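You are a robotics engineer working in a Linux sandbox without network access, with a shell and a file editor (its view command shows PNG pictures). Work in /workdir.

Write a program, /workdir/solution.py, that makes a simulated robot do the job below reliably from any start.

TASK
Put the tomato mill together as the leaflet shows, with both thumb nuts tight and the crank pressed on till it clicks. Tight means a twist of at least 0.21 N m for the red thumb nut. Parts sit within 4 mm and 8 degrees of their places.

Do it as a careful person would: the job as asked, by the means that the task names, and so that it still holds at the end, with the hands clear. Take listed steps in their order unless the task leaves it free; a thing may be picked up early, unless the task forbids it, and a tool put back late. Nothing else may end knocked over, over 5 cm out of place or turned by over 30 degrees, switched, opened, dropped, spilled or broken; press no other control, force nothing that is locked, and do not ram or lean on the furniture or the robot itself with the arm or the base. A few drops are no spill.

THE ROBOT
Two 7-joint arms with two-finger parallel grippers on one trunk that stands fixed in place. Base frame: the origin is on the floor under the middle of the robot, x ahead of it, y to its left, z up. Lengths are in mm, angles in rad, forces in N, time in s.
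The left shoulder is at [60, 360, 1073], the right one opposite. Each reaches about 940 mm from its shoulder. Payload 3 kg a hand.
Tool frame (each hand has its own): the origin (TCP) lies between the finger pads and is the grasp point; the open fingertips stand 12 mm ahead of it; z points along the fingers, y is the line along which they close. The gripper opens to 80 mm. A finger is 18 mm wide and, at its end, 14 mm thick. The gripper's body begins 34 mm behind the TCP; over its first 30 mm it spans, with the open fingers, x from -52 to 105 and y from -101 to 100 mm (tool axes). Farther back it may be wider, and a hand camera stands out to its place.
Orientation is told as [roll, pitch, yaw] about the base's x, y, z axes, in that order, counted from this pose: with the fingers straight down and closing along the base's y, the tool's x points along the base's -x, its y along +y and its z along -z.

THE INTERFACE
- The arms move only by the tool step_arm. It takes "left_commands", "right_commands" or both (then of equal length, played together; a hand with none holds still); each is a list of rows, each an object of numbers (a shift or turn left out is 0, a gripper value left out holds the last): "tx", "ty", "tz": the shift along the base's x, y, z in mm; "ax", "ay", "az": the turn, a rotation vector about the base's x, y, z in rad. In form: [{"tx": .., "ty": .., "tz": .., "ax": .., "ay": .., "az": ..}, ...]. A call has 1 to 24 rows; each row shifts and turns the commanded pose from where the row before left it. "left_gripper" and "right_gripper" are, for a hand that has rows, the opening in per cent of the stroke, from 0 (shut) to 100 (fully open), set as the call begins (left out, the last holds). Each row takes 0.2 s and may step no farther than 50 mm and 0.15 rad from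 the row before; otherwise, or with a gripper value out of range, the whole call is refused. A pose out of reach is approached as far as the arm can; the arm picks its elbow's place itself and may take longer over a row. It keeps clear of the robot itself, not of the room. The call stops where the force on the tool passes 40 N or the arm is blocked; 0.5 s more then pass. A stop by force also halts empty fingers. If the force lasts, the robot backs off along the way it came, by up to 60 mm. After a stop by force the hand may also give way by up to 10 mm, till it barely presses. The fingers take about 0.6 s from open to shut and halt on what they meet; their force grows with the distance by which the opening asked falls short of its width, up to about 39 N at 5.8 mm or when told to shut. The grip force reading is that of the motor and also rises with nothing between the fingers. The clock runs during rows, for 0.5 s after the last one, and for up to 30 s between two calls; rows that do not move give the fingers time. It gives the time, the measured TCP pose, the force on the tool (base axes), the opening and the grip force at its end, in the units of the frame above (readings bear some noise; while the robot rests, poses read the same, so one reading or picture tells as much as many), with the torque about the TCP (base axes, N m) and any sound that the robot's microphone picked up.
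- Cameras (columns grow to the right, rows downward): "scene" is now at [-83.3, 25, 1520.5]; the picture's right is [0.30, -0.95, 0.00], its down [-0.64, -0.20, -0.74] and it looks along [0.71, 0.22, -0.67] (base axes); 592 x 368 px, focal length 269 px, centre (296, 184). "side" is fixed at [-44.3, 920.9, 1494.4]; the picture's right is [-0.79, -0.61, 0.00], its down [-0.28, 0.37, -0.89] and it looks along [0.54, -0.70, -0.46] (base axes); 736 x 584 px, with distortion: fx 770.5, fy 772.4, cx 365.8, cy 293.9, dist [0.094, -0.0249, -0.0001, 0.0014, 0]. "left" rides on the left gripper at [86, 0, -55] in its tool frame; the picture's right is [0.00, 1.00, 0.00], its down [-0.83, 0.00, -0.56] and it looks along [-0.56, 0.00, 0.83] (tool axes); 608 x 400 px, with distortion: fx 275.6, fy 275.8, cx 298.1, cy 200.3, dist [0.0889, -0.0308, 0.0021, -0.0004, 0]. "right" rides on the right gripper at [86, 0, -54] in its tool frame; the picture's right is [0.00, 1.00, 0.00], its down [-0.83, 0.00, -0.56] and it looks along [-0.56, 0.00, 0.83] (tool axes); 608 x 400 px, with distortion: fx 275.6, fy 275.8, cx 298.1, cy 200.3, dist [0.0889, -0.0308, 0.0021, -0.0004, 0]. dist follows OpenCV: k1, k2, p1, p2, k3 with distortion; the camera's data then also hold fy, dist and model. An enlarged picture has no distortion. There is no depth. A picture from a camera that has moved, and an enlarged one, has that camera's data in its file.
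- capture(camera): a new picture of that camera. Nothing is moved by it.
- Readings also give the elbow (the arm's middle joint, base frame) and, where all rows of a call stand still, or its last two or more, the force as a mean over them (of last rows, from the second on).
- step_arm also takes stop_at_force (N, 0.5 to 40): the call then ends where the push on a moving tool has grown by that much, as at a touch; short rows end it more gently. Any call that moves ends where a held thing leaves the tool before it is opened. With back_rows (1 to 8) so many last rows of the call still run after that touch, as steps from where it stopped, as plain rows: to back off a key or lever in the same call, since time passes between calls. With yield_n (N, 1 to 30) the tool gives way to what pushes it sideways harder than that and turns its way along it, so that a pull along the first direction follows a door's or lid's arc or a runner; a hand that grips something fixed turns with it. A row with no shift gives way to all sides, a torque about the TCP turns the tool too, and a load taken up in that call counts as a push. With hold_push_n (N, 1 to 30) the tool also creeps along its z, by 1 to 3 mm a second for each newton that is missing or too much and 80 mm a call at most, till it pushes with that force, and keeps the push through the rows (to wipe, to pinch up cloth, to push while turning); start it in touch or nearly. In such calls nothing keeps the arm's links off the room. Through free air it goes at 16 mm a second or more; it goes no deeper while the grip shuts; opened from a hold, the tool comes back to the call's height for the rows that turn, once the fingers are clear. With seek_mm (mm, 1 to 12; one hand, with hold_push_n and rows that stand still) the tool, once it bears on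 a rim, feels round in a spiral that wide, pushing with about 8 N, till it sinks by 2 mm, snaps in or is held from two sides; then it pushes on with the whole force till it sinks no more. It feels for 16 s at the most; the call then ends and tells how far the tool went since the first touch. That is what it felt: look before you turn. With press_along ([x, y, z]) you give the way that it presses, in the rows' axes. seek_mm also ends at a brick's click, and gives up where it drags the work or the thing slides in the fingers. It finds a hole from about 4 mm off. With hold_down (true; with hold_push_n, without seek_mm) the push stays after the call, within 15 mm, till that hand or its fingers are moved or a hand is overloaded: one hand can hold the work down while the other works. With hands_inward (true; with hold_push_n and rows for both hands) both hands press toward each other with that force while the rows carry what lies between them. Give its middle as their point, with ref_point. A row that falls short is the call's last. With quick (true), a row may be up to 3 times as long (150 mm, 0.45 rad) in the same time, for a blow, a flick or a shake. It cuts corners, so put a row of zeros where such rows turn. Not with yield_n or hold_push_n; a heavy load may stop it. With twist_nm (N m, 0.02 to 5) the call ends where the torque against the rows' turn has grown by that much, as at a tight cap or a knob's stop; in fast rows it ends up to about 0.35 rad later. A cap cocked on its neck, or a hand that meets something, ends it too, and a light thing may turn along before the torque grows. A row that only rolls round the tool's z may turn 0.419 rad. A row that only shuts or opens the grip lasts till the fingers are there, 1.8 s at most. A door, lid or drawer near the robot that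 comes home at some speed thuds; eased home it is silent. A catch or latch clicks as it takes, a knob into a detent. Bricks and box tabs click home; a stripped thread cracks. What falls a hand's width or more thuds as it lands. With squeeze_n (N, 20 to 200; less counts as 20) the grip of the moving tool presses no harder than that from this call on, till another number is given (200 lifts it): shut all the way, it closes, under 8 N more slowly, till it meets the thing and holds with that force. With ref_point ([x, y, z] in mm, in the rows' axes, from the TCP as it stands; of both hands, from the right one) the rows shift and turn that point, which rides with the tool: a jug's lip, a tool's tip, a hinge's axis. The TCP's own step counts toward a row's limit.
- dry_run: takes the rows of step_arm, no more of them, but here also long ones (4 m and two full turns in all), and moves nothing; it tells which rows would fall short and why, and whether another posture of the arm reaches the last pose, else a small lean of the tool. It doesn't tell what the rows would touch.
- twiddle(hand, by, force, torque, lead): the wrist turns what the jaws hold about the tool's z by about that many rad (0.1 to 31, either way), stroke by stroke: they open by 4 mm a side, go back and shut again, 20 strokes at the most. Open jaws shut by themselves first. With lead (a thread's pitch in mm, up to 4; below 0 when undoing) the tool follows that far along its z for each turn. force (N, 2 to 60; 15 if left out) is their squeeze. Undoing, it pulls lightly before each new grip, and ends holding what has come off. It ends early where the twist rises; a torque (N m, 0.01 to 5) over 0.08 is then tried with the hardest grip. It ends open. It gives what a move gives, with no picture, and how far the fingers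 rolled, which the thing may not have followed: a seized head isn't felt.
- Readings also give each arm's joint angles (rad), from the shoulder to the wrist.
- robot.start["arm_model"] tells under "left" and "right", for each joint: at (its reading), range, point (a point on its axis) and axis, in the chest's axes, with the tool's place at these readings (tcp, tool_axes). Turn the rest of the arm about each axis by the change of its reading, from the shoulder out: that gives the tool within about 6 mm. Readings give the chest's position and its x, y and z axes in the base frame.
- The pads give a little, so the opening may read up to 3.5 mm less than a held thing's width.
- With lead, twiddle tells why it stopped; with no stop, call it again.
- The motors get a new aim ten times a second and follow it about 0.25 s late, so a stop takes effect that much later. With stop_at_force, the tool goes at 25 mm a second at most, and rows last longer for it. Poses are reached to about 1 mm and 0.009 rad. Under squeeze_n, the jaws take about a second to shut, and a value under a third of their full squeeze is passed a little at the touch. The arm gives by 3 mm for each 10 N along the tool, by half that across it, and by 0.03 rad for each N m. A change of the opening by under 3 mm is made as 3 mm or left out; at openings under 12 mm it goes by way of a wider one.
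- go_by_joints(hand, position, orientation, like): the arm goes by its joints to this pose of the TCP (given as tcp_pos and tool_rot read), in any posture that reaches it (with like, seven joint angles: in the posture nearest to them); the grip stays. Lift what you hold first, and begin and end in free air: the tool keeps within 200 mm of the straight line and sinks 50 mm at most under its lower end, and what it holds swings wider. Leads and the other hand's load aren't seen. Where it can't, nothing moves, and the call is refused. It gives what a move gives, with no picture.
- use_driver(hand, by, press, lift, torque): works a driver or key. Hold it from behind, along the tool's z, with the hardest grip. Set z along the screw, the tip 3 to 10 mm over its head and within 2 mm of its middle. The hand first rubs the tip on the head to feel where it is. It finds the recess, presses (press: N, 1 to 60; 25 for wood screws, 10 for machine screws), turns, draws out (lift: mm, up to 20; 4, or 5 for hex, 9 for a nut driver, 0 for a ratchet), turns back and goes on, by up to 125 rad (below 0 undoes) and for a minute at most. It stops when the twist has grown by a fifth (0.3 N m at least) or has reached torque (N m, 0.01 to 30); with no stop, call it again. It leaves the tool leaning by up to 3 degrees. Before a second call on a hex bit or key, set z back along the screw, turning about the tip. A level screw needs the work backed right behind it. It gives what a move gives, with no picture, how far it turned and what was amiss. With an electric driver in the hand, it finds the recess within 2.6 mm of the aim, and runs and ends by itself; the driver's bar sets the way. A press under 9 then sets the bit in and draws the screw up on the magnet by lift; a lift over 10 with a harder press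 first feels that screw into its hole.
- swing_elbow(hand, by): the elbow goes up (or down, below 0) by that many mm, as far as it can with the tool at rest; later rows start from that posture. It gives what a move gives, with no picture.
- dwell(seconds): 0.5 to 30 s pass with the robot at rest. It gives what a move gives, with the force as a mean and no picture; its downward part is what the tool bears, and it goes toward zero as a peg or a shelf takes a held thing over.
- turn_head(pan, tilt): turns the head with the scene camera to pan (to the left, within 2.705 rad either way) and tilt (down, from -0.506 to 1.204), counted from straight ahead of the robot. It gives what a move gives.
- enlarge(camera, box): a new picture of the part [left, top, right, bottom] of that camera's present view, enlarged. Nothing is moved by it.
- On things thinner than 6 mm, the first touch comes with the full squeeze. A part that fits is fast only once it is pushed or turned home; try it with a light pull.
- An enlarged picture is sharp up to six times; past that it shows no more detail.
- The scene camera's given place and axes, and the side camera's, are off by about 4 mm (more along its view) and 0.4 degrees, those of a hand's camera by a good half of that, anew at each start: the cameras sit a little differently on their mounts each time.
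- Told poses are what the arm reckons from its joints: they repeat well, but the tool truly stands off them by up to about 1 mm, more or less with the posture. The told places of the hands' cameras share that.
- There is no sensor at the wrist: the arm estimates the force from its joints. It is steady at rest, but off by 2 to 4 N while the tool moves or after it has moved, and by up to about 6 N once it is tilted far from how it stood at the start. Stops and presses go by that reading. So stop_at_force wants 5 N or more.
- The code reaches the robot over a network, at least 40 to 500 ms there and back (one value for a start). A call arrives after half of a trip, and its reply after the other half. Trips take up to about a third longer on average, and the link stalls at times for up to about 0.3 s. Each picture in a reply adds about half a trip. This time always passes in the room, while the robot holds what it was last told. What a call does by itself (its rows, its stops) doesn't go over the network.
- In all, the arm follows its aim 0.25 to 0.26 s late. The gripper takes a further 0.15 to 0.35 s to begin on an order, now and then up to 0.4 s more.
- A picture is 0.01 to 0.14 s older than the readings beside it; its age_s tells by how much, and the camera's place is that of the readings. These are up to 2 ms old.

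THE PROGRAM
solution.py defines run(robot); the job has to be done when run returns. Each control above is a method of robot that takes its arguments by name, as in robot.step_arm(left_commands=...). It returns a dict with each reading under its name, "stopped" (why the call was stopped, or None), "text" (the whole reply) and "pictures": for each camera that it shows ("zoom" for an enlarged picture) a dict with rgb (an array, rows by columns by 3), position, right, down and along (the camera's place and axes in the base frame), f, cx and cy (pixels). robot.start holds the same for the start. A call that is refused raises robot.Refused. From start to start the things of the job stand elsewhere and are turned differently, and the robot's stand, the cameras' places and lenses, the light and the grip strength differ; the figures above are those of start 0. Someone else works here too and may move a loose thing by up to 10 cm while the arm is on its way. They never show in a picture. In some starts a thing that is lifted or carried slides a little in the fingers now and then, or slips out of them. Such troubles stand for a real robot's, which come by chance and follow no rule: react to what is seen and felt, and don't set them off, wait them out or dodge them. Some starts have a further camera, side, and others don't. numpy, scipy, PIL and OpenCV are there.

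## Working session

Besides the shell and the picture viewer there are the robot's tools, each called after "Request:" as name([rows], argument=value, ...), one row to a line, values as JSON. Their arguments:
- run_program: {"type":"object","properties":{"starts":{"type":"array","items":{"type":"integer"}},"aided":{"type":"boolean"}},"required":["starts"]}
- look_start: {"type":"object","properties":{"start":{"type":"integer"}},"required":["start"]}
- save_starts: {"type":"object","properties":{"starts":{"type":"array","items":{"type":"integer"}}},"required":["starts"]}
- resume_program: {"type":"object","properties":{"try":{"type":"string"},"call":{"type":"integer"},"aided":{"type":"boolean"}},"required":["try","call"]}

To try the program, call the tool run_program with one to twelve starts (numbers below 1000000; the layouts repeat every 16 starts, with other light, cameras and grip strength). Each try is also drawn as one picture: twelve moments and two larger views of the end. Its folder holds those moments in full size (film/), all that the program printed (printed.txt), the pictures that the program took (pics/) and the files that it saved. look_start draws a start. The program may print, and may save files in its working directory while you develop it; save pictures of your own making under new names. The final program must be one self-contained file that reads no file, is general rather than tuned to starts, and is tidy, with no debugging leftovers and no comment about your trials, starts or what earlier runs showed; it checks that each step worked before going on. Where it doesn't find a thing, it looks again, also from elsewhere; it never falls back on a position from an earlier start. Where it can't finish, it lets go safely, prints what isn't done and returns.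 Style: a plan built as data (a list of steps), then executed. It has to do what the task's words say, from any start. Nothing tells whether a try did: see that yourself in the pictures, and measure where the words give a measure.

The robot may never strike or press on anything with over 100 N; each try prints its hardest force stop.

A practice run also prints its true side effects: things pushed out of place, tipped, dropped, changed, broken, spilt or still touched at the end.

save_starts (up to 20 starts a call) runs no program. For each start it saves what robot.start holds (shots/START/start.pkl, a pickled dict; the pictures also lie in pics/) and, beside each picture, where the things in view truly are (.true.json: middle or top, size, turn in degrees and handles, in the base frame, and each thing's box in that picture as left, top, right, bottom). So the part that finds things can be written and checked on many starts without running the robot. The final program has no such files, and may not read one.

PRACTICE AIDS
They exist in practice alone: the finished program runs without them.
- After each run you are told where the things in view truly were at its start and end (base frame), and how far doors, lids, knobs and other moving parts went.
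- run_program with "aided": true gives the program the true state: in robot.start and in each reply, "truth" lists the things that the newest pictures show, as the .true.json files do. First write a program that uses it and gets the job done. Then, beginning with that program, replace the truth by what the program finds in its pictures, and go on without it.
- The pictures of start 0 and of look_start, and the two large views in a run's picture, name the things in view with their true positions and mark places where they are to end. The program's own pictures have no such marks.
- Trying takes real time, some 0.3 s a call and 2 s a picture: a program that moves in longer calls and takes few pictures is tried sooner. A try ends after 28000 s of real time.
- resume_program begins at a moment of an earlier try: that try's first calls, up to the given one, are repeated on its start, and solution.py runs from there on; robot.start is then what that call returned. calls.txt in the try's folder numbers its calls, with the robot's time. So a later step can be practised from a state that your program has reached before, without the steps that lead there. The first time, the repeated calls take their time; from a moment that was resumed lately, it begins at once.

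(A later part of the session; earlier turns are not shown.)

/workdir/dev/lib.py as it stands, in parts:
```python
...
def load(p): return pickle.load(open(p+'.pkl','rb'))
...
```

```bash
cd /workdir && cat src/d_vision.py src/e_arm.py
```

```text
# ---------------------------------------------------------------- pictures

def told_camera(picture):
    u, _, v = np.linalg.svd(np.array([picture[k] for k in ('right', 'down', 'along')], float).T)
    return pose(picture['position'], u @ v)


class View:
    """An enlarged picture with its pinhole camera and the edge and colour maps drawn from it."""

    def __init__(self, picture, error=np.eye(4), hidden_by=()):
        self.camera = told_camera(picture) @ error
        self.hidden_by = list(hidden_by)
        self.focal = float(picture['f'])
        self.centre = np.array([picture['cx'], picture['cy']], float) - 0.5
        self.rgb = np.ascontiguousarray(picture['rgb'], np.uint8)
        self.size = np.array(self.rgb.shape[1::-1])
        self.maps = {}

    @property
    def eye(self):
        return self.camera[:3, 3]

    def project(self, points):
        local = apply(inverse(self.camera), points)
        depth = np.maximum(local[..., 2], 1.0)
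        return local[..., :2] / depth[..., None] * self.focal + self.centre, depth

    def on_level(self, pixels, z):
        """Where the lines of sight through these pixels meet the height z."""
        xy = (np.asarray(pixels, float) - self.centre) / self.focal
        ray = np.concatenate([xy, np.ones_like(xy[..., :1])], -1) @ self.camera[:3, :3].T
        return self.eye + ray * ((z - self.eye[2]) / np.minimum(ray[..., 2], -0.05))[..., None]

    def inside(self, pixels, margin=3):
        return np.all((pixels >= margin) & (pixels < self.size - 1 - margin), axis=-1)

    def tones(self):
        """Brightness on a square-root scale, and redness."""
        if 'tones' not in self.maps:
            rgb = self.rgb.astype(np.float32)
            r, g, b = cv2.split(cv2.GaussianBlur(rgb, (0, 0), 0.8))
            redness = (r - (g + b) / 2) / (r + g + b + 25)
            self.maps['tones'] = np.sqrt(rgb.mean(2) + 10), redness - np.median(redness).clip(-0.05, 0.05)
        return self.maps['tones']

    def slopes(self, blur):
        """Edge vectors, in units of the picture's own grain."""
        if blur not in self.maps:
            best = None
            for tone, least in zip(self.tones(), (0.02, 0.004)):
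                smooth = cv2.GaussianBlur(tone, (0, 0), blur)
                g = cv2.merge([cv2.Scharr(smooth, -1, 1, 0), cv2.Scharr(smooth, -1, 0, 1)]) / 32
                size = cv2.magnitude(g[..., 0].copy(), g[..., 1].copy())
                grain = max(1.6 * float(np.percentile(size[::3, ::3], 35)), least / blur)
                g, size = g / grain, size / grain
                best = (g, size) if best is None else (np.where((size > best[1])[..., None], g, best[0]), None)
            self.maps[blur] = best[0]
        return self.maps[blur]

    def covered(self, points, things, slack=0.6):
        """Which of the points lie behind one of the (mesh, pose) things."""
        pixels, depth = self.project(points)
        hidden = np.zeros(len(points), bool)
        if not len(points):
            return hidden
        low, high = pixels.min(0), pixels.max(0)
        for mesh, T in things:
            eye = apply(inverse(T), self.eye)
            front = np.einsum('ij,ij->i', mesh.normals, eye - mesh.middles) > 0
            uv, z = self.project(apply(T, mesh.verts))
            tri = mesh.faces[front]
            lo, hi = uv[tri].min(1), uv[tri].max(1)
            near = np.all((hi >= low) & (lo <= high), 1) & (z[tri].min(1) > 5)
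            tri, lo, hi = tri[near], lo[near], hi[near]
            i, k = np.nonzero((pixels[:, :1] >= lo[:, 0]) & (pixels[:, :1] <= hi[:, 0])
                              & (pixels[:, 1:] >= lo[:, 1]) & (pixels[:, 1:] <= hi[:, 1]))
            d = uv[tri[k]] - pixels[i, None]
            e, f = np.roll(d, -1, 1), np.roll(d, -2, 1)
            share = e[..., 0] * f[..., 1] - e[..., 1] * f[..., 0]
            share /= np.minimum(share.sum(1, keepdims=True), -1e-9)
            nearness = (share / z[tri[k]]).sum(1)
            hidden[i[(share.min(1) > 0) & (nearness * (depth[i] - slack) > 1)]] = True
        return hidden

    def outline(self, mesh, T, count, hide=True):
        """The visible edge points of a mesh at pose T: places, pixels, pixel normals, weights."""
        points, runs, contour = mesh.outline(apply(inverse(T), self.eye), count)
        points, runs = apply(T, points), runs @ T[:3, :3].T
        pixels = self.project(points)[0]
        along = unit(self.project(points + 0.1 * runs)[0] - pixels)
        keep = self.inside(pixels)
        if hide:
            keep[keep] = ~self.covered(points[keep], [(mesh, T)] + self.hidden_by)
        normals = np.c_[-along[:, 1], along[:, 0]]
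        return points[keep], pixels[keep], normals[keep], np.where(contour, 1.0, 0.5)[keep]

    def edge_strength(self, pixels, normals, offsets, blur):
        """For each point, how much of an edge lies across its normal at each offset (0 to 1)."""
        at = (pixels[:, None] + offsets[None, :, None] * normals[:, None]).astype(np.float32)
        g = cv2.remap(self.slopes(blur), at, None, cv2.INTER_LINEAR)
        across = np.abs(np.einsum('ijk,ik->ij', g, normals))
        size = np.linalg.norm(g, axis=2) + 1e-6
        ridge = ndimage.maximum_filter1d(across, 2 * int(round(1.5 * blur / (offsets[1] - offsets[0]))) + 1, axis=1)
        return across ** 2 / (across ** 2 + 9) * (across / size) ** 8 * (across / (ridge + 1e-6)) ** 4


def nudged(T, step, about):
    """Pose T turned by step[3:] about a point and shifted by step[:3]."""
    R = turn(step[3:])
    return pose(about + step[:3] + R @ (T[:3, 3] - about), R @ T[:3, :3])


def edge_terms(view, mesh, T, about, reach, count):
    """Edge profiles across the outline, and how a nudge of the pose moves each point along them."""
    points, pixels, normals, weights = view.outline(mesh, T, count)
    if len(points) < 5:
        return None
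    pull = np.stack([np.einsum('ij,ij->i', view.project(points + 0.1 * d)[0] - pixels, normals) * 10
                     for d in (X, Y, Z)], 1)
    span = max(3.0, reach * np.linalg.norm(pull, axis=1).mean())
    blur = 1.0 if span < 14 else 2.0
    offsets = np.linspace(-span, span, 2 * int(min(span / 0.5 / blur, 40)) + 1)
    return dict(jac=np.c_[pull, np.cross(points - about, pull)], offsets=offsets, weights=weights, blur=blur,
                strength=view.edge_strength(pixels, normals, offsets, blur))


def settle(terms, stiffness, rest, step, widths):
    """Slide the outline onto the nearest strong edges, looking ever more narrowly."""
    for width in widths:
        A, b = stiffness.copy(), stiffness @ rest
        for t in terms:
            sigma = max(width * t['offsets'][-1], 0.9 * t['blur'])
            miss = t['offsets'] - (t['jac'] @ step)[:, None]
            vote = t['strength'] * np.exp(-0.5 * (miss / sigma) ** 2)
            total = vote.sum(1)
            trust = t['weights'] * total / (total + 0.4 / (t['offsets'][1] - t['offsets'][0])) / (2 * sigma) ** 2
            A += t['jac'].T @ (t['jac'] * trust[:, None])
            b += t['jac'].T @ (trust * (vote @ t['offsets']) / (total + 1e-9))
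        step = np.linalg.solve(A, b)
    return step


def support(terms, steps, slack=1.0):
    """The share of the outline that lies on edges after each of these nudges."""
    got, total = np.zeros(len(steps)), 1e-9
    for t in terms:
        pitch, n = t['offsets'][1] - t['offsets'][0], len(t['offsets'])
        wide = ndimage.maximum_filter1d(t['strength'], 2 * int(round(slack / pitch)) + 1, axis=1)
        k = np.rint(t['jac'] @ steps.T / pitch).astype(int) + n // 2
        got += t['weights'] @ (np.take_along_axis(wide, k.clip(0, n - 1), 1) * ((k >= 0) & (k < n)))
        total += t['weights'].sum()
    return got / total


def fit(mesh, T, views, shift=(3, 3, 3), tilt=(0.05, 0.05, 0.05), axes=np.eye(3), about=None, count=500):
    """Fit a mesh to the views, from pose T with the given doubt along and about these axes.

    Gives the pose and the share of its outline that the pictures bear out."""
    doubt = np.r_[shift, tilt].astype(float)
    frame = np.kron(np.eye(2), axes[:3, :3])
    stiffness = frame @ np.diag(doubt ** -2) @ frame.T
    pivot = mesh.middle if about is None else np.asarray(about, float)
    start, random = T, np.random.default_rng(0)
    reach = min(2 * max(shift) + max(tilt) * mesh.radius, 14.0)
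    for stage, share in enumerate((1.0, 0.45, 0.2, 0.0)):
        centre = apply(T, pivot)
        terms = [t for t in (edge_terms(v, mesh, T, centre, reach * share, count) for v in views) if t]
        if not terms:
            return T, 0.0
        if not share:
            break
        rest = np.r_[apply(start, pivot) - centre, rotvec(start[:3, :3] @ T[:3, :3].T)]
        trials = np.zeros((1, 6))
        for spread in (1.0, 0.45, 0.2)[:3 - stage]:
            noise = random.normal(size=(500, 6)) * doubt * spread * share @ frame.T
            trials = np.r_[trials, trials[random.integers(len(trials), size=500)] + noise]
            slack = max(1.0, 0.12 * spread * terms[0]['offsets'][-1])
            trials = trials[np.argsort(-support(terms, trials, slack))[:5]]
        steps = np.array([settle(terms, stiffness, rest, s, (0.1, 0.06, 0.03, 0.02, 0.0, 0.0))
                          for s in np.r_[trials[:3], np.zeros((1, 6))]])
        cost = np.einsum('ij,jk,ik->i', steps - rest, stiffness, steps - rest)
        T = nudged(T, steps[np.argmax(support(terms, steps) - 0.002 * cost)], centre)
    seen = sum(len(t['weights']) for t in terms)
    return T, float(support(terms, np.zeros((1, 6)))[0]) * min(1.0, seen / (0.12 * count))


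# ---------------------------------------------------------------- arms

DOWN = np.diag([-1.0, 1.0, -1.0])
STROKE = 80.0
PICTURE = np.array([608, 400])
ROW_KEYS = ('tx', 'ty', 'tz', 'ax', 'ay', 'az')


class Setback(Exception):
    """Something did not go as meant; the step may be tried again."""


def heading(yaw, pitch=0.0):
    """The tool's axes: fingers down, leaning by pitch about their closing line, turned by yaw."""
    return turn(Z * yaw) @ turn(Y * pitch) @ DOWN


class Arm:
    """One arm with its gripper and hand camera."""

    def __init__(self, robot, name):
        self.robot, self.name = robot, name
        self.side = 1 if name == 'left' else -1
        self.model = {k: np.array(v, float) for k, v in robot.start['arm_model'][name].items()}
        self.chest = pose(robot.start['chest position'], np.array(robot.start['chest axes'], float).T)
        self.shoulder = apply(self.chest, self.model['point'][0])
        self.note(robot.start)
        self.aim = self.tool
        self.lens = robot.start['pictures'][name]
        self.mount = inverse(self.tool) @ told_camera(self.lens)
        self.error = np.eye(4)

    def note(self, reply):
        def get(key):
            return np.array(reply[f'{self.name}_{key}'], float)

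        self.tool = pose(get('tcp_pos'), Rotation.from_euler('xyz', get('tool_rot')).as_matrix() @ DOWN)
        self.joints, self.elbow, self.force = get('joint angles'), get('elbow'), get('force')
        self.gap = float(get('finger_gap'))
        self.reply = reply
        return reply

    def forward(self, joints):
        """The tool's pose and each joint's point and axis at these angles."""
        R, p, points, axes = self.chest[:3, :3], self.chest[:3, 3], [], []
        for point, axis, by in zip(self.model['point'], self.model['axis'], joints - self.model['at']):
            points.append(R @ point + p)
            axes.append(R @ axis)
            R = R @ turn(axis * by)
            p = points[-1] - R @ point
        return pose(R @ self.model['tcp'] + p, R @ self.model['tool_axes'].T), np.array(points), np.array(axes)

    def posture(self, T):
        """Easy joint angles, elbow up, that put the tool at T, or None."""
        low, high = self.model['range'].T + np.array([[0.07], [-0.07]])
        low[3] = 0.56
        q = self.model['at'].copy()
        for count in range(40):
            now, points, axes = self.forward(q)
            miss = np.r_[(T[:3, 3] - now[:3, 3]) / 400, rotvec(T[:3, :3] @ now[:3, :3].T)]
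            if np.abs(miss).max() < 0.002:
                inside = abs(points[3, 1]) < abs(self.shoulder[1]) + 130 and points[3, 2] > self.shoulder[2] + 100
                return q if inside and low[6] <= q[6] <= high[6] else None
            jac = np.c_[np.cross(axes, now[:3, 3] - points) / 400, axes].T
            free = np.array([1, 1, 0.35, 1, 1, 1, 1.0])
            step = free * (jac.T @ np.linalg.solve(jac * free @ jac.T + 0.002 * np.eye(6), miss))
            q = q + step * min(1.0, 0.6 / np.abs(step).max())
            q[:6] = q[:6].clip(low[:6], high[:6])
            q[6] = (q[6] - (low[6] + high[6]) / 2 + math.pi) % (2 * math.pi) + (low[6] + high[6]) / 2 - math.pi
        return None

    def rows_to(self, path, start=None):
        path = [self.aim if start is None else start] + list(path)
        return [dict(zip(ROW_KEYS, map(float, np.r_[b[:3, 3] - a[:3, 3], rotvec(b[:3, :3] @ a[:3, :3].T)])))
                for a, b in zip(path, path[1:])]

    def play(self, rows, **options):
        """One step_arm call; gives why it stopped, if it did."""
        reply = self.note(self.robot.step_arm(**{f'{self.name}_commands': rows}, **options))
        for row in rows:
            step = np.array([row.get(k, 0.0) for k in ROW_KEYS])
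            self.aim = nudged(self.aim, step, self.aim[:3, 3])
        if reply['stopped'] or 'hold_push_n' in options or not self.is_at(self.aim, 2.5):
            self.aim = self.tool
        return reply['stopped']

    def is_at(self, T, within):
        off = inverse(self.tool) @ T
        return np.linalg.norm(off[:3, 3]) < within and np.linalg.norm(rotvec(off)) < within / 100

    def follow(self, corners, pace=40.0, **options):
        """Go through these poses in straight lines, at most pace mm a row."""
        path = [self.aim]
        for T in corners:
            a = path[-1]
            step = np.r_[T[:3, 3] - a[:3, 3], rotvec(T[:3, :3] @ a[:3, :3].T)]
            count = math.ceil(max(np.linalg.norm(step[:3]) / pace, np.linalg.norm(step[3:]) / 0.14, 0.5))
            path += [nudged(a, step * k / count, a[:3, 3]) for k in range(1, count + 1)]
        for k in range(1, len(path), 24):
            stopped = self.play(self.rows_to(path[k:k + 24], path[k - 1]), **options)
            if stopped:
                return stopped
        return None

    def jaws(self, gap):
        share = float(np.clip(100 * gap / STROKE, 0, 100))
        self.play([{}] * 4, **{f'{self.name}_gripper': share})

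    def camera_at(self, tool):
        return tool @ self.mount @ self.error

    def picture(self, box):
        picture = self.robot.enlarge(camera=self.name, box=[int(b) for b in box])['pictures']['zoom']
        self.tool = told_camera(picture) @ inverse(self.mount)
        return picture

    def view(self, picture):
        return View(picture, self.error, [(Mesh(*finger_solids(self.gap)), self.tool)])

    def zoom(self, point, radius):
        """An enlarged view of the ball of that radius round a point."""
        local = apply(inverse(self.camera_at(self.tool)), point)
        depth = max(local[2], 30.0)
        middle = local[:2] / depth * self.lens['f'] + (self.lens['cx'], self.lens['cy'])
        height = np.clip(2 * radius * self.lens['f'] / depth, PICTURE[1] / 6, PICTURE[1])
        size = np.floor(PICTURE * height / PICTURE[1])
        corner = np.rint(np.clip(middle - size / 2, 0, PICTURE - size))
        return self.view(self.picture([*corner, *(corner + size)]))

    def panorama(self):
        """Four enlarged pictures joined into one view of nearly all that the camera sees."""
        size, lap = np.array([253, 166]), 3
        origin = np.array([self.lens['cx'] - size[0] + lap, 2]).astype(int)
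        corners = [origin + (size - lap) * k for k in itertools.product((0, 1), repeat=2)]
        tiles = [self.picture([*c, *(c + size)]) for c in corners]
        first, last = tiles[0], tiles[-1]
        extent = np.array(last['rgb'].shape[1::-1]) + (first['cx'] - last['cx'], first['cy'] - last['cy'])
        whole = np.zeros((int(extent[1]), int(extent[0]), 3), np.uint8)
        for tile in tiles:
            place = np.array([[1, 0, first['cx'] - tile['cx']], [0, 1, first['cy'] - tile['cy']]], float)
            cv2.warpAffine(np.ascontiguousarray(tile['rgb']), place, whole.shape[1::-1], whole,
                           borderMode=cv2.BORDER_TRANSPARENT)
        return self.view({**first, 'rgb': whole})

    def calibrate(self):
        """Find how the camera really sits on the hand, from pictures of the open fingers."""
        views = [self.zoom(apply(self.tool, (2, side * 50, -3)), 21) for side in (-1, 1)]
        for view in views:
            view.camera, view.hidden_by = self.mount @ self.error, []
        fingers, T = Mesh(*finger_solids(STROKE)), np.eye(4)
        for doubt in (3.0, 0.7):
            T, score = fit(fingers, T, views, [doubt] * 3, (0.003, 0.001, 0.003), about=(0, 0, 0), count=800)
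        if score > 0.4:
            self.error = inverse(self.mount) @ inverse(T) @ self.mount @ self.error
        return score > 0.4
```

```bash
cd /workdir && cat dev/lib.py dev/x_collect.py dev/t5.py truth.py && python3 truth.py
```

```text
import glob,pickle,time,sys,os,json
import numpy as np
np.set_printoptions(precision=2,suppress=True,linewidth=200)
for _f in sorted(glob.glob('/workdir/src/*.py')):
    exec(compile(open(_f).read(),_f,'exec'),globals())
def load(p): return pickle.load(open(p+'.pkl','rb'))
def draw(view,things,count=1200,col=(0,255,0),rot=True,scale=1):
    im=view.rgb.copy()
    if scale!=1: im=cv2.resize(im,None,fx=scale,fy=scale,interpolation=cv2.INTER_CUBIC)
    for m,T in things:
        _,px,_,w=view.outline(m,T,count)
        for p,ww in zip(px,w):
            q=np.rint((p+0.5)*scale-0.5).astype(int)
            im[q[1],q[0]]=col if ww==1 else (0,200,255)
    return im[::-1,::-1].copy() if rot else im
def sheet(ims,cols=3,path='/tmp/a.png',labels=None):
    h=max(i.shape[0] for i in ims); w=max(i.shape[1] for i in ims)
    W=np.zeros((h*((len(ims)+cols-1)//cols),w*cols,3),np.uint8)
    for k,i in enumerate(ims):
        i=np.ascontiguousarray(i)
        if labels: cv2.putText(i,str(labels[k]),(3,14),0,0.45,(255,255,0),1,cv2.LINE_AA)
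        W[h*(k//cols):h*(k//cols)+i.shape[0],w*(k%cols):w*(k%cols)+i.shape[1]]=i
    cv2.imwrite(path,W[:,:,::-1])
def tri(obs):
    """obs: (view,(u,v) in the 180-degree turned picture)"""
    A=np.zeros((3,3));b=np.zeros(3);rs=[]
    for v,p in obs:
        p=v.size-1-np.array(p,float)
        r=unit(v.camera[:3,:3]@np.r_[(p-v.centre)/v.focal,1]); M=np.eye(3)-np.outer(r,r); A+=M;b+=M@v.eye;rs.append((M,v.eye))
    P=np.linalg.solve(A,b); return P,[round(float(np.linalg.norm(M@(P-e))),2) for M,e in rs]
import pickle
def dump(name,o): pickle.dump(o,open(name+'.pkl','wb'))
def strip(v): return dict(camera=v.camera,focal=v.focal,centre=v.centre,rgb=v.rgb,tool=v.hidden_by[0][1] if v.hidden_by else None)
def run(robot):
    A={h:Arm(robot,h) for h in('left','right')}; out={}
    truth={}
    def tr(r):
        for t in r.get('truth',[]): truth[t['name'],tuple(t['centre'])]=t
    tr(robot.start)
    for h,a in A.items():
        a.follow([pose((400,a.side*210,1200),heading(0,0.1))])
        ok=a.calibrate(); print(h,ok,np.round(a.error[:3,3],2),np.round(np.degrees(rotvec(a.error)),2))
    for h,a in A.items(): out['pano_'+h]=strip(a.panorama())
    for h,a in A.items(): a.follow([pose((380,a.side*400,1150),heading(0))])
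    for h,a in A.items():
        for (n,c),t in sorted(truth.items()):
            n=n.split()[-1]
            if n in('board','leaflet','napkin') or (n!='bowl' and (c[1]>0)!=(h=='left')) or (n=='bowl' and h=='right'): continue
            c=np.array(c); r=flat(c-a.shoulder); az=math.atan2(r[1],r[0])
            rad={'bowl':150,'bar':100,'disc':70,'rotor':75,'crank':58}.get(n,28)
            for k,dy in enumerate((-0.7,0.7)):
                R=heading(az+dy,0.1); d={'bowl':330,'bar':280,'rotor':270}.get(n,250)
                T=pose(R=R); cam=a.camera_at(T); T=pose(c-cam[:3,2]*d-cam[:3,3],R)
                if a.posture(T) is None: print(n,'no posture'); T=pose(T[:3,3]-unit(r)*50,R)
                if k==0 and np.linalg.norm(a.tool[:2,3]-T[:2,3])>60: a.follow([shifted(a.tool,Z*max(0,960-a.tool[2,3])),shifted(T,Z*max(0,960-T[2,3]))])
                a.follow([T]); out[f'{n}_{int(c[0])}_{k}']=strip(a.zoom(c,rad))
        a.follow([shifted(a.tool,Z*80),pose((380,a.side*400,1150),heading(0))])
    out['truth']=list(truth.values()); dump('data',out)
from lib import *
class R: start=load('/workdir/shots/0/start')
for h in('left','right'):
    a=Arm(R,h); print(a.forward(a.joints)[0][:3,3],a.tool[:3,3])
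    t=time.time()
    for p,yaw,pi in [((600,a.side*200,780),0,0),((840,a.side*355,780),0,0),((870,a.side*355,780),0,0),((340,a.side*165,760),0,0),((340,a.side*300,760),3.1,0),((600,0,900),a.side*-1.57,-0.8),((600,a.side*300,780),0,-0.8),((600,a.side*300,780),a.side*1.57,-0.8),((400,a.side*210,1200),0,0.1)]:
        print(p,yaw,pi,a.posture(pose(p,heading(yaw,pi))))
    print(time.time()-t)
import json,glob,pickle,sys
for s in range(16):
    th={}
    for f in sorted(glob.glob(f'shots/{s}/pics/*.true.json')):
        for t in json.load(open(f))['things']:
            th[(t['name'],tuple(t['centre']))]=t
    st=pickle.load(open(f'shots/{s}/start.pkl','rb'))
    print('== start',s,'L',st['left_tcp_pos'],'R',st['right_tcp_pos'],st['head pan, tilt'],st['chest position'],list(st['pictures']))
    for k in sorted(th):
        t=th[k]; print('  ',t['name'].ljust(20),t['centre'],t['size'],t['yaw'],t['tilt'],t['foot_top_z'],{a:b for a,b in t.items() if a not in('name','centre','size','yaw','tilt','foot_top_z','box')} or '')
== start 0 L [656.3, 216.2, 1112.4] R [450.1, -305.5, 1105.5] [0.302, 0.733] [-0.0, -0.1, 1072.9] ['scene', 'right', 'left', 'side']
   bearing bush         [675.0, 396.0, 761.0] [24.0, 24.0, 15.0] -55.0 0 [754.0, 769.0] 
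   cross bar            [788.0, -301.0, 764.0] [252.0, 26.0, 5.0] -90.0 0 [762.0, 767.0] 
   grey prep board      [686.0, -2.0, 754.0] [880.0, 320.0, 28.0] -90.0 0 [740.0, 768.0] 
   mill crank           [599.0, -264.0, 767.0] [86.0, 25.0, 45.0] 93.0 82 [749.0, 784.0] 
   mill rotor           [853.0, 274.0, 796.0] [101.0, 101.0, 99.0] 167.0 37 [714.0, 877.0] 
   red thumb nut        [667.0, -287.0, 762.0] [30.0, 30.0, 17.0] -138.0 0 [754.0, 771.0] 
   red thumb nut        [683.0, -175.0, 762.0] [30.0, 30.0, 17.0] -3.0 0 [754.0, 771.0] 
   short spring         [843.0, 355.0, 771.0] [17.0, 17.0, 34.0] -109.0 0 [754.0, 788.0] 
   sieve disc           [607.0, 222.0, 763.0] [113.0, 113.0, 18.0] 97.0 0 [754.0, 772.0] 
   tomato mill bowl     [692.0, -1.0, 829.0] [252.0, 284.0, 151.0] -90.0 0 [754.0, 905.0] 
== start 1 L [593.1, 192.3, 1081.7] R [565.5, -285.6, 1098.1] [-0.014, 0.77] [0.0, -0.0, 1073.1] ['scene', 'right', 'left', 'side']
   bearing bush         [530.0, 366.0, 761.0] [24.0, 24.0, 15.0] -70.0 0 [754.0, 769.0] 
   cross bar            [745.0, -320.0, 764.0] [252.0, 26.0, 5.0] -90.0 0 [762.0, 767.0] 
   grey prep board      [645.0, -20.0, 754.0] [880.0, 320.0, 28.0] -90.0 0 [740.0, 768.0] 
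   mill crank           [502.0, -325.0, 767.0] [86.0, 25.0, 45.0] -102.0 82 [749.0, 784.0] 
   mill rotor           [749.0, 393.0, 800.0] [101.0, 101.0, 99.0] 99.0 25 [732.0, 867.0] 
   red thumb nut        [575.0, -188.0, 762.0] [30.0, 30.0, 17.0] -3.0 0 [754.0, 771.0] 
   red thumb nut        [697.0, -324.0, 762.0] [30.0, 30.0, 17.0] -105.0 0 [754.0, 771.0] 
   short spring         [777.0, 149.0, 771.0] [17.0, 17.0, 34.0] 3.0 0 [754.0, 788.0] 
   sieve disc           [634.0, 233.0, 763.0] [113.0, 113.0, 18.0] 113.0 0 [754.0, 772.0] 
   tomato mill bowl     [651.0, -20.0, 829.0] [252.0, 284.0, 151.0] -90.0 0 [754.0, 905.0] 
== start 2 L [586.9, 121.4, 1084.5] R [533.4, -370.1, 1146.9] [0.082, 0.859] [0.0, -0.1, 1073.0] ['scene', 'right', 'left', 'side']
   bearing bush         [722.0, 350.0, 761.0] [24.0, 24.0, 15.0] 75.0 0 [754.0, 769.0] 
   cross bar            [695.0, -320.0, 764.0] [252.0, 26.0, 5.0] -90.0 0 [762.0, 767.0] 
   grey prep board      [595.0, -20.0, 754.0] [880.0, 320.0, 28.0] -90.0 0 [740.0, 768.0] 
   mill crank           [428.0, -265.0, 759.0] [86.0, 25.0, 45.0] -165.0 97 [736.0, 782.0] 
   mill rotor           [770.0, 260.0, 790.0] [101.0, 101.0, 99.0] 2.0 10 [731.0, 849.0] 
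   red thumb nut        [547.0, -296.0, 762.0] [30.0, 30.0, 17.0] -177.0 0 [754.0, 771.0] 
   red thumb nut        [564.0, -358.0, 762.0] [30.0, 30.0, 17.0] -158.0 0 [754.0, 771.0] 
   short spring         [642.0, 131.0, 771.0] [17.0, 17.0, 34.0] 5.0 0 [754.0, 788.0] 
   sieve disc           [475.0, 354.0, 763.0] [113.0, 113.0, 18.0] -58.0 0 [754.0, 772.0] 
   tomato mill bowl     [601.0, -20.0, 829.0] [252.0, 284.0, 151.0] -90.0 0 [754.0, 905.0] 
== start 3 L [587.6, 119.7, 1155.9] R [453.9, -271.3, 1103.0] [0.063, 0.857] [-0.2, -0.1, 1073.1] ['scene', 'right', 'left', 'side']
   bearing bush         [650.0, 392.0, 761.0] [24.0, 24.0, 15.0] -4.0 0 [754.0, 769.0] 
   cross bar            [595.0, -270.0, 764.0] [252.0, 26.0, 5.0] -90.0 0 [762.0, 767.0] 
   grey prep board      [495.0, 30.0, 754.0] [880.0, 320.0, 28.0] -90.0 0 [740.0, 768.0] 
   leaflet              [790.0, -213.0, 873.0] [420.0, 193.0, 265.0] -90.0 0 [740.0, 1005.0] 
   mill crank           [532.0, -351.0, 767.0] [86.0, 25.0, 45.0] 109.0 82 [749.0, 784.0] 
   mill rotor           [679.0, 307.0, 793.0] [101.0, 101.0, 99.0] -160.0 27 [722.0, 864.0] 
   red thumb nut        [422.0, -316.0, 762.0] [30.0, 30.0, 17.0] -127.0 0 [754.0, 771.0] 
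   red thumb nut        [541.0, -182.0, 762.0] [30.0, 30.0, 17.0] -54.0 0 [754.0, 771.0] 
   short spring         [399.0, 407.0, 771.0] [17.0, 17.0, 34.0] 75.0 0 [754.0, 788.0] 
   sieve disc           [392.0, 287.0, 763.0] [113.0, 113.0, 18.0] -122.0 0 [754.0, 772.0] 
   tomato mill bowl     [501.0, 30.0, 829.0] [252.0, 284.0, 151.0] -90.0 0 [754.0, 905.0] 
== start 4 L [510.0, 110.1, 1124.1] R [466.7, -251.0, 1125.4] [0.005, 0.794] [-0.1, -0.0, 1073.1] ['scene', 'right', 'left', 'side']
   bearing bush         [822.0, 362.0, 761.0] [24.0, 24.0, 15.0] 48.0 0 [754.0, 769.0] 
   cross bar            [795.0, -270.0, 764.0] [252.0, 26.0, 5.0] -90.0 0 [762.0, 767.0] 
   grey prep board      [695.0, 30.0, 754.0] [880.0, 320.0, 28.0] -90.0 0 [740.0, 768.0] 
   mill crank           [573.0, -290.0, 767.0] [86.0, 25.0, 45.0] -114.0 82 [749.0, 784.0] 
   mill rotor           [815.0, 247.0, 800.0] [101.0, 101.0, 99.0] 5.0 23 [731.0, 870.0] 
   red thumb nut        [518.0, -152.0, 755.0] [30.0, 30.0, 17.0] -90.0 90 [735.0, 775.0] 
   red thumb nut        [578.0, -188.0, 762.0] [30.0, 30.0, 17.0] 80.0 0 [754.0, 771.0] 
   short spring         [789.0, 422.0, 771.0] [17.0, 17.0, 34.0] -143.0 0 [754.0, 788.0] 
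   sieve disc           [545.0, 299.0, 763.0] [113.0, 113.0, 18.0] -160.0 0 [754.0, 772.0] 
   tomato mill bowl     [701.0, 30.0, 829.0] [252.0, 284.0, 151.0] -90.0 0 [754.0, 905.0] 
== start 5 L [524.7, 152.3, 1085.2] R [560.3, -408.2, 1152.2] [0.115, 0.813] [-0.0, -0.1, 1073.2] ['scene', 'right', 'left', 'side']
   bearing bush         [783.0, 405.0, 761.0] [24.0, 24.0, 15.0] 120.0 0 [754.0, 769.0] 
   cross bar            [771.0, -295.0, 764.0] [252.0, 26.0, 5.0] -90.0 0 [762.0, 767.0] 
   grey prep board      [670.0, 5.0, 754.0] [880.0, 320.0, 28.0] -90.0 0 [740.0, 768.0] 
   mill crank           [613.0, -353.0, 767.0] [86.0, 25.0, 45.0] 37.0 82 [749.0, 784.0] 
   mill rotor           [672.0, 412.0, 800.0] [101.0, 101.0, 99.0] 160.0 23 [729.0, 872.0] 
   red thumb nut        [529.0, -321.0, 762.0] [30.0, 30.0, 17.0] -12.0 0 [754.0, 771.0] 
   red thumb nut        [604.0, -281.0, 762.0] [30.0, 30.0, 17.0] -151.0 0 [754.0, 771.0] 
   short spring         [539.0, 376.0, 771.0] [17.0, 17.0, 34.0] -14.0 0 [754.0, 788.0] 
   sieve disc           [595.0, 254.0, 763.0] [113.0, 113.0, 18.0] -90.0 0 [754.0, 772.0] 
   tomato mill bowl     [584.0, -52.0, 824.0] [252.0, 284.0, 151.0] 177.0 5 [733.0, 915.0] 
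== start 6 L [608.0, 190.3, 1182.0] R [596.6, -315.7, 1093.9] [-0.056, 0.848] [-0.2, -0.1, 1072.8] ['scene', 'right', 'left', 'side']
   bearing bush         [489.0, 322.0, 761.0] [24.0, 24.0, 15.0] -22.0 0 [754.0, 769.0] 
   cross bar            [645.0, -320.0, 764.0] [252.0, 26.0, 5.0] -90.0 0 [762.0, 767.0] 
   leaflet              [874.0, -256.0, 873.0] [420.0, 193.0, 265.0] -94.0 0 [740.0, 1005.0] 
   mill crank           [381.0, -267.0, 760.0] [86.0, 25.0, 45.0] -134.0 103 [737.0, 782.0] 
   mill rotor           [700.0, 329.0, 803.0] [101.0, 101.0, 99.0] 42.0 0 [753.0, 853.0] 
   red thumb nut        [387.0, -203.0, 762.0] [30.0, 30.0, 17.0] 10.0 0 [754.0, 771.0] 
   red thumb nut        [535.0, -194.0, 762.0] [30.0, 30.0, 17.0] 167.0 0 [754.0, 771.0] 
   short spring         [696.0, 235.0, 771.0] [17.0, 17.0, 34.0] 7.0 0 [754.0, 788.0] 
   sieve disc           [441.0, 214.0, 763.0] [113.0, 113.0, 18.0] -20.0 0 [754.0, 772.0] 
   tomato mill bowl     [551.0, -20.0, 829.0] [252.0, 284.0, 151.0] -90.0 0 [754.0, 905.0] 
== start 7 L [615.9, 178.4, 1103.4] R [516.0, -390.7, 1149.0] [-0.007, 0.869] [0.1, -0.1, 1073.0] ['scene', 'right', 'left', 'side']
   bearing bush         [615.0, 339.0, 761.0] [24.0, 24.0, 15.0] 162.0 0 [754.0, 769.0] 
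   cross bar            [584.0, -290.0, 764.0] [252.0, 26.0, 5.0] -91.0 0 [762.0, 767.0] 
   grey prep board      [488.0, 11.0, 754.0] [880.0, 320.0, 28.0] -91.0 0 [740.0, 768.0] 
   mill crank           [438.0, -321.0, 767.0] [86.0, 25.0, 45.0] -151.0 82 [749.0, 784.0] 
   mill rotor           [676.0, 237.0, 793.0] [101.0, 101.0, 99.0] 110.0 41 [722.0, 864.0] 
   red thumb nut        [498.0, -153.0, 762.0] [30.0, 30.0, 17.0] -119.0 0 [754.0, 771.0] 
   red thumb nut        [523.0, -239.0, 762.0] [30.0, 30.0, 17.0] -177.0 0 [754.0, 771.0] 
   short spring         [394.0, 357.0, 771.0] [17.0, 17.0, 34.0] 10.0 0 [754.0, 788.0] 
   sieve disc           [372.0, 248.0, 763.0] [113.0, 113.0, 18.0] 25.0 0 [754.0, 772.0] 
   tomato mill bowl     [494.0, 11.0, 829.0] [252.0, 284.0, 151.0] -91.0 0 [754.0, 905.0] 
== start 8 L [498.4, 186.0, 1103.5] R [466.6, -236.6, 1091.3] [0.105, 0.85] [-0.0, 0.1, 1073.0] ['scene', 'right', 'left', 'side']
   bearing bush         [391.0, 378.0, 761.0] [24.0, 24.0, 15.0] 9.0 0 [754.0, 769.0] 
   cross bar            [641.0, -257.0, 764.0] [252.0, 26.0, 5.0] -90.0 0 [762.0, 767.0] 
   grey prep board      [539.0, 42.0, 754.0] [880.0, 320.0, 28.0] -90.0 0 [740.0, 768.0] 
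   mill crank           [430.0, -221.0, 767.0] [86.0, 25.0, 45.0] -55.0 82 [749.0, 784.0] 
   mill rotor           [694.0, 260.0, 798.0] [101.0, 101.0, 99.0] 76.0 31 [728.0, 867.0] 
   red thumb nut        [450.0, -297.0, 762.0] [30.0, 30.0, 17.0] -15.0 0 [754.0, 771.0] 
   red thumb nut        [531.0, -266.0, 762.0] [30.0, 30.0, 17.0] -34.0 0 [754.0, 771.0] 
   short spring         [688.0, 369.0, 771.0] [17.0, 17.0, 34.0] -14.0 0 [754.0, 788.0] 
   sieve disc           [385.0, 275.0, 763.0] [113.0, 113.0, 18.0] -27.0 0 [754.0, 772.0] 
   tomato mill bowl     [545.0, 42.0, 829.0] [252.0, 284.0, 151.0] -90.0 0 [754.0, 905.0] 
== start 9 L [570.2, 166.2, 1140.1] R [489.0, -321.5, 1108.3] [0.129, 0.846] [0.1, 0.0, 1072.9] ['scene', 'right', 'left', 'side']
   bearing bush         [688.0, 286.0, 761.0] [24.0, 24.0, 15.0] -59.0 0 [754.0, 769.0] 
   cross bar            [677.0, -271.0, 764.0] [252.0, 26.0, 5.0] -90.0 0 [762.0, 767.0] 
   grey prep board      [579.0, 30.0, 754.0] [880.0, 320.0, 28.0] -90.0 0 [740.0, 768.0] 
   mill crank           [536.0, -194.0, 767.0] [86.0, 25.0, 45.0] -36.0 82 [749.0, 784.0] 
   mill rotor           [697.0, 414.0, 802.0] [101.0, 101.0, 99.0] -23.0 16 [739.0, 866.0] 
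   red thumb nut        [468.0, -296.0, 762.0] [30.0, 30.0, 17.0] 129.0 0 [754.0, 771.0] 
   red thumb nut        [529.0, -339.0, 762.0] [30.0, 30.0, 17.0] -102.0 0 [754.0, 771.0] 
   short spring         [498.0, 411.0, 771.0] [17.0, 17.0, 34.0] -64.0 0 [754.0, 788.0] 
   sieve disc           [491.0, 307.0, 763.0] [113.0, 113.0, 18.0] -168.0 0 [754.0, 772.0] 
   tomato mill bowl     [525.0, 47.0, 829.0] [252.0, 284.0, 151.0] 175.0 0 [754.0, 905.0] 
== start 10 L [528.4, 124.7, 1107.6] R [470.2, -385.4, 1186.5] [0.03, 0.859] [0.1, 0.1, 1073.1] ['scene', 'right', 'left', 'side']
   bearing bush         [635.0, 133.0, 761.0] [24.0, 24.0, 15.0] -177.0 0 [754.0, 769.0] 
   cross bar            [636.0, -326.0, 764.0] [252.0, 26.0, 5.0] -88.0 0 [762.0, 767.0] 
   grey prep board      [527.0, -29.0, 754.0] [880.0, 320.0, 28.0] -88.0 0 [740.0, 768.0] 
   mill crank           [475.0, -324.0, 767.0] [86.0, 25.0, 45.0] 43.0 82 [749.0, 784.0] 
   mill rotor           [699.0, 269.0, 794.0] [101.0, 101.0, 99.0] -125.0 25 [725.0, 863.0] 
   red thumb nut        [507.0, -204.0, 762.0] [30.0, 30.0, 17.0] -117.0 0 [754.0, 771.0] 
   red thumb nut        [554.0, -405.0, 762.0] [30.0, 30.0, 17.0] -101.0 0 [754.0, 771.0] 
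   short spring         [637.0, 369.0, 771.0] [17.0, 17.0, 34.0] 59.0 0 [754.0, 788.0] 
   sieve disc           [383.0, 347.0, 763.0] [113.0, 113.0, 18.0] -74.0 0 [754.0, 772.0] 
   tomato mill bowl     [533.0, -29.0, 829.0] [252.0, 284.0, 151.0] -88.0 0 [754.0, 905.0] 
== start 11 L [613.4, 173.9, 1092.6] R [457.7, -365.1, 1144.5] [-0.014, 0.88] [-0.1, 0.1, 1073.2] ['scene', 'right', 'left', 'side']
   bearing bush         [538.0, 385.0, 761.0] [24.0, 24.0, 15.0] 175.0 0 [754.0, 769.0] 
   cross bar            [581.0, -333.0, 764.0] [252.0, 26.0, 5.0] -91.0 0 [762.0, 767.0] 
   grey prep board      [486.0, -31.0, 754.0] [880.0, 320.0, 28.0] -91.0 0 [740.0, 768.0] 
   mill crank           [489.0, -404.0, 767.0] [86.0, 25.0, 45.0] 155.0 82 [749.0, 784.0] 
   mill rotor           [690.0, 355.0, 786.0] [101.0, 101.0, 99.0] 85.0 23 [715.0, 858.0] 
   red thumb nut        [456.0, -295.0, 762.0] [30.0, 30.0, 17.0] -14.0 0 [754.0, 771.0] 
   red thumb nut        [464.0, -202.0, 762.0] [30.0, 30.0, 17.0] 63.0 0 [754.0, 771.0] 
   short spring         [369.0, 148.0, 771.0] [17.0, 17.0, 34.0] 122.0 0 [754.0, 788.0] 
   sieve disc           [346.0, 247.0, 763.0] [113.0, 113.0, 18.0] 94.0 0 [754.0, 772.0] 
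   tomato mill bowl     [492.0, -31.0, 829.0] [252.0, 284.0, 151.0] -91.0 0 [754.0, 905.0] 
== start 12 L [589.9, 213.4, 1187.0] R [452.9, -253.7, 1101.9] [0.183, 0.923] [0.1, 0.0, 1073.0] ['scene', 'right', 'left', 'side']
   bearing bush         [587.0, 199.0, 761.0] [24.0, 24.0, 15.0] -36.0 0 [754.0, 769.0] 
   cross bar            [595.0, -270.0, 764.0] [252.0, 26.0, 5.0] -90.0 0 [762.0, 767.0] 
   mill crank           [366.0, -275.0, 767.0] [86.0, 25.0, 45.0] -177.0 82 [749.0, 784.0] 
   mill rotor           [395.0, 275.0, 800.0] [101.0, 101.0, 99.0] -108.0 25 [733.0, 867.0] 
   red thumb nut        [324.0, -82.0, 752.0] [30.0, 30.0, 17.0] -22.0 35 [734.0, 770.0] 
   red thumb nut        [504.0, -334.0, 762.0] [30.0, 30.0, 17.0] 8.0 0 [754.0, 771.0] 
   short spring         [528.0, 432.0, 771.0] [17.0, 17.0, 34.0] 42.0 0 [754.0, 788.0] 
   sieve disc           [394.0, 410.0, 763.0] [113.0, 113.0, 18.0] 13.0 0 [754.0, 772.0] 
   tomato mill bowl     [501.0, 30.0, 829.0] [252.0, 284.0, 151.0] -90.0 0 [754.0, 905.0] 
== start 13 L [614.3, 119.3, 1088.3] R [517.8, -387.4, 1133.7] [-0.056, 0.864] [-0.1, 0.1, 1073.0] ['scene', 'right', 'left', 'side']
   bearing bush         [344.0, 165.0, 747.0] [24.0, 24.0, 15.0] -177.0 180 [740.0, 755.0] 
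   cross bar            [645.0, -320.0, 764.0] [252.0, 26.0, 5.0] -90.0 0 [762.0, 767.0] 
   grey prep board      [545.0, -20.0, 754.0] [880.0, 320.0, 28.0] -90.0 0 [740.0, 768.0] 
   mill crank           [466.0, -370.0, 767.0] [86.0, 25.0, 45.0] -54.0 82 [749.0, 784.0] 
   mill rotor           [710.0, 337.0, 797.0] [101.0, 101.0, 99.0] -162.0 34 [726.0, 868.0] 
   red thumb nut        [387.0, -199.0, 762.0] [30.0, 30.0, 17.0] -171.0 0 [754.0, 771.0] 
   red thumb nut        [573.0, -210.0, 762.0] [30.0, 30.0, 17.0] 135.0 0 [754.0, 771.0] 
   short spring         [584.0, 390.0, 771.0] [17.0, 17.0, 34.0] -141.0 0 [754.0, 788.0] 
   sieve disc           [399.0, 282.0, 763.0] [113.0, 113.0, 18.0] 63.0 0 [754.0, 772.0] 
   tomato mill bowl     [551.0, -20.0, 829.0] [252.0, 284.0, 151.0] -90.0 0 [754.0, 905.0] 
== start 14 L [583.4, 127.7, 1151.9] R [460.4, -326.3, 1117.5] [0.035, 0.792] [0.2, 0.2, 1073.0] ['scene', 'right', 'left', 'side']
   bearing bush         [506.0, 333.0, 761.0] [24.0, 24.0, 15.0] 65.0 0 [754.0, 769.0] 
   cross bar            [738.0, -372.0, 764.0] [252.0, 26.0, 5.0] -89.0 0 [762.0, 767.0] 
   mill crank           [667.0, -322.0, 767.0] [86.0, 25.0, 45.0] 26.0 82 [749.0, 784.0] 
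   mill rotor           [682.0, 314.0, 801.0] [101.0, 101.0, 99.0] -44.0 21 [730.0, 873.0] 
   red thumb nut        [483.0, -249.0, 762.0] [30.0, 30.0, 17.0] 105.0 0 [754.0, 771.0] 
   red thumb nut        [662.0, -406.0, 762.0] [30.0, 30.0, 17.0] 137.0 0 [754.0, 771.0] 
   short spring         [641.0, 83.0, 771.0] [17.0, 17.0, 34.0] -139.0 0 [754.0, 788.0] 
   sieve disc           [547.0, 149.0, 763.0] [113.0, 113.0, 18.0] 3.0 0 [754.0, 772.0] 
   tomato mill bowl     [637.0, -74.0, 829.0] [252.0, 284.0, 151.0] -89.0 0 [754.0, 905.0] 
== start 15 L [554.7, 198.0, 1085.3] R [529.3, -332.1, 1133.3] [-0.012, 0.846] [-0.1, -0.0, 1073.1] ['scene', 'right', 'left', 'side']
   bearing bush         [390.0, 288.0, 747.0] [24.0, 24.0, 15.0] -134.0 180 [740.0, 755.0] 
   cross bar            [695.0, -270.0, 764.0] [252.0, 26.0, 5.0] -90.0 0 [762.0, 767.0] 
   grey prep board      [595.0, 30.0, 754.0] [880.0, 320.0, 28.0] -90.0 0 [740.0, 768.0] 
   mill crank           [505.0, -191.0, 767.0] [86.0, 25.0, 45.0] 41.0 82 [749.0, 784.0] 
   mill rotor           [742.0, 393.0, 800.0] [101.0, 101.0, 99.0] 49.0 25 [732.0, 867.0] 
   red thumb nut        [575.0, -362.0, 762.0] [30.0, 30.0, 17.0] -72.0 0 [754.0, 771.0] 
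   red thumb nut        [577.0, -250.0, 762.0] [30.0, 30.0, 17.0] -18.0 0 [754.0, 771.0] 
   short spring         [489.0, 433.0, 771.0] [17.0, 17.0, 34.0] 30.0 0 [754.0, 788.0] 
   sieve disc           [526.0, 323.0, 763.0] [113.0, 113.0, 18.0] -96.0 0 [754.0, 772.0] 
   tomato mill bowl     [580.0, 10.0, 829.0] [252.0, 284.0, 151.0] 92.0 0 [754.0, 905.0] 
```

View /workdir/start0/pics/000_scene.png

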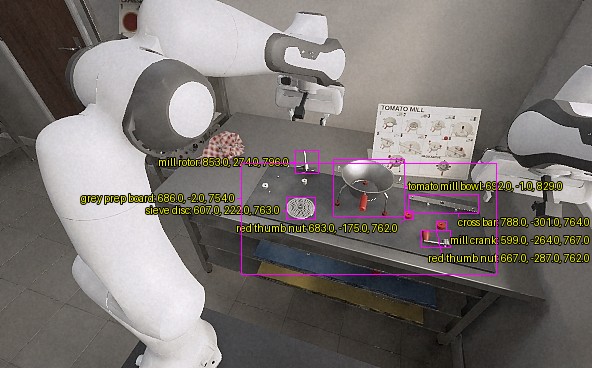

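View /workdir/start0/pics/000_side.png

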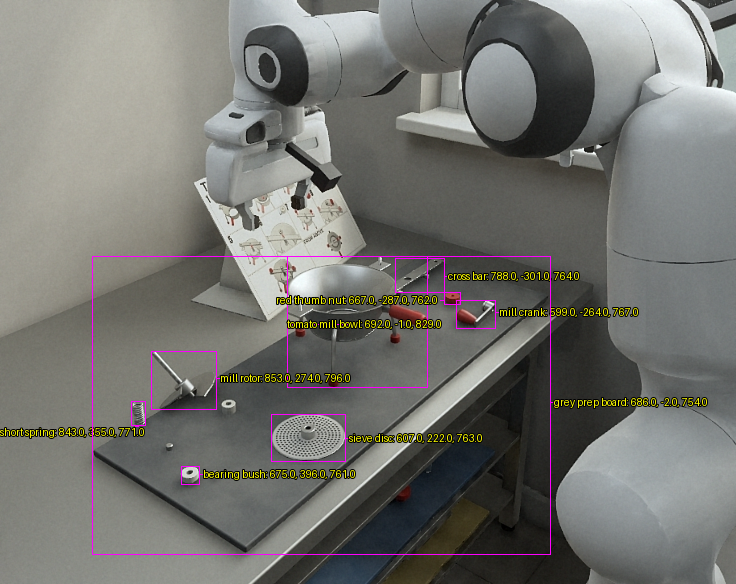

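```bash
cd /workdir && python3 -c "
import pickle,numpy as np
np.set_printoptions(precision=3,suppress=True,linewidth=200)
s=pickle.load(open('shots/0/start.pkl','rb'))
print(s.keys())
for h in ('left','right'):
  for k,v in s['arm_model'][h].items(): print(h,k,np.array(v))
"; cat dev/base.py; ls runs
```

```text
dict_keys(['stopped', 'text', 'time', 'left_tcp_pos', 'left_tool_rot', 'left_force', 'left_wrist_torque', 'left_finger_gap', 'left_finger_force', 'left_joint angles', 'left_elbow', 'right_tcp_pos', 'right_tool_rot', 'right_force', 'right_wrist_torque', 'right_finger_gap', 'right_finger_force', 'right_joint angles', 'right_elbow', 'chest position', 'chest axes', 'head pan, tilt', 'pictures', 'arm_model'])
left at [ 0.17   0.174  0.072  1.737 -0.013  1.23   0.246]
left range [[-2.862  2.862]
 [-1.728  1.728]
 [-2.862  2.862]
 [ 0.105  3.037]
 [-2.862  2.862]
 [-0.576  3.124]
 [-3.648  2.077]]
left point [[ 60.  360.    0. ]
 [ 60.  360.    0. ]
 [114.  350.7 311.2]
 [192.9 331.1 296.9]
 [571.  237.5 246.5]
 [571.  237.5 246.5]
 [656.3 216.1 139.5]]
left axis [[ 0.     0.    -1.   ]
 [ 0.169  0.986  0.   ]
 [-0.171  0.029 -0.985]
 [ 0.239  0.971 -0.013]
 [-0.914  0.229  0.334]
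 [ 0.243  0.97  -0.   ]
 [ 0.     0.     1.   ]]
left slides [False False False False False False False]
left tcp [656.3 216.1  39.5]
left tool_axes [[-1. -0.  0.]
 [-0.  1. -0.]
 [ 0. -0. -1.]]
right at [ 0.045 -0.502  0.084  2.481  0.044  1.162  0.101]
right range [[-2.862  2.862]
 [-1.728  1.728]
 [-2.862  2.862]
 [ 0.105  3.037]
 [-2.862  2.862]
 [-0.576  3.124]
 [-3.648  2.077]]
right point [[  60.  -360.     0. ]
 [  60.  -360.     0. ]
 [ -91.9 -366.8  277. ]
 [ -20.2 -356.7  316.6]
 [ 362.6 -314.4  239.5]
 [ 362.6 -314.4  239.5]
 [ 450.1 -305.6  132.5]]
right axis [[ 0.     0.     1.   ]
 [-0.045  0.999  0.   ]
 [-0.481 -0.021  0.877]
 [-0.118  0.992 -0.04 ]
 [ 0.913  0.092 -0.398]
 [-0.1    0.995  0.   ]
 [-0.     0.    -1.   ]]
right slides [False False False False False False False]
right tcp [ 450.1 -305.6   32.5]
right tool_axes [[-1.  0.  0.]
 [ 0.  1.  0.]
 [-0.  0. -1.]]
import numpy as np, cv2, pickle, math
from scipy.spatial.transform import Rotation as Rot
R0=np.diag([-1.,1.,-1.])
def rpy2R(r): return Rot.from_euler('xyz',r).as_matrix()@R0
class B:
    def __init__(s,robot):
        s.r=robot; s.last=robot.start; s.n=0
    def pose(s,h): return np.array(s.last[h+'_tcp_pos'],float), rpy2R(s.last[h+'_tool_rot'])
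    def move(s,h,p,R=None,grip=None,step=40,astep=0.12,**kw):
        p0,Ra=s.pose(h)
        if R is None: R=Ra
        d=np.array(p,float)-p0; w=Rot.from_matrix(R@Ra.T).as_rotvec()
        n=max(1,int(math.ceil(max(np.linalg.norm(d)/step,np.linalg.norm(w)/astep))))
        rows=[dict(zip(('tx','ty','tz','ax','ay','az'),map(float,[*(d/n),*(w/n)])))]*n
        while rows:
            a={h+'_commands':rows[:24]}; rows=rows[24:]
            if grip is not None: a[h+'_gripper']=grip
            s.last=s.r.step_arm(**a,**kw)
            if s.last['stopped']: print('STOP',s.last['stopped']); break
        return s.last
    def save(s,name,pic):
        cv2.imwrite(name+'.png',pic['rgb'][:,:,::-1]); pickle.dump(pic,open(name+'.pkl','wb'))
    def snap(s,cam,name):
        o=s.r.capture(camera=cam); s.save(name,o['pictures'][cam]); return o['pictures'][cam]
    def zoom(s,cam,P,half,name):
        pic=s.r.capture(camera=cam)['pictures'][cam]
        u=proj(pic,P)
        H,W=pic['rgb'].shape[:2]
        box=[max(0,u[0]-half),max(0,u[1]-half*H/W),min(W,u[0]+half),min(H,u[1]+half*H/W)]
        o=s.r.enlarge(camera=cam,box=[int(b) for b in box]); s.save(name,o['pictures']['zoom']); return o
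def proj(pic,P):
    d=np.asarray(P,float)-pic['position']
    z=d@pic['along']; x=d@pic['right']/z; y=d@pic['down']/z
    if 'dist' in pic:
        k1,k2,p1,p2,k3=pic['dist']; r2=x*x+y*y; g=1+k1*r2+k2*r2*r2+k3*r2**3
        x,y=x*g+2*p1*x*y+p2*(r2+2*x*x),y*g+p1*(r2+2*y*y)+2*p2*x*y
    return np.stack([pic['f']*x+pic['cx'],pic.get('fy',pic['f'])*y+pic['cy']],-1)
CAM=np.array([86.,0,-55]); CAL=np.array([-0.562,0,0.827])
def view(b,h,P,dist,rpy):
    R=rpy2R(rpy)
    c=np.array(P,float)-R@CAL*dist
    return b.move(h,c-R@CAM,R)
def zz(b,cam,P,mm,name,pic):
    u=proj(pic,P); half=max(51,mm*pic['f']/((np.array(P)-pic['position'])@pic['along']))
    H,W=400,608
    x0=int(np.clip(u[0]-half,0,W-2*half)); hh=half*H/W; y0=int(np.clip(u[1]-hh,0,H-2*hh))
    o=b.r.enlarge(camera=cam,box=[x0,y0,int(x0+2*half),int(y0+2*hh)]); z=o['pictures']['zoom']
    z['tcp']=b.pose(cam); z['gap']=b.last[cam+'_finger_gap']; b.save(name,z)
002_start0
003_start0
004_start13
005_start13
006_start0
006_start13
006_start4
006_start7
007_start13
007_start4
008_start13
```

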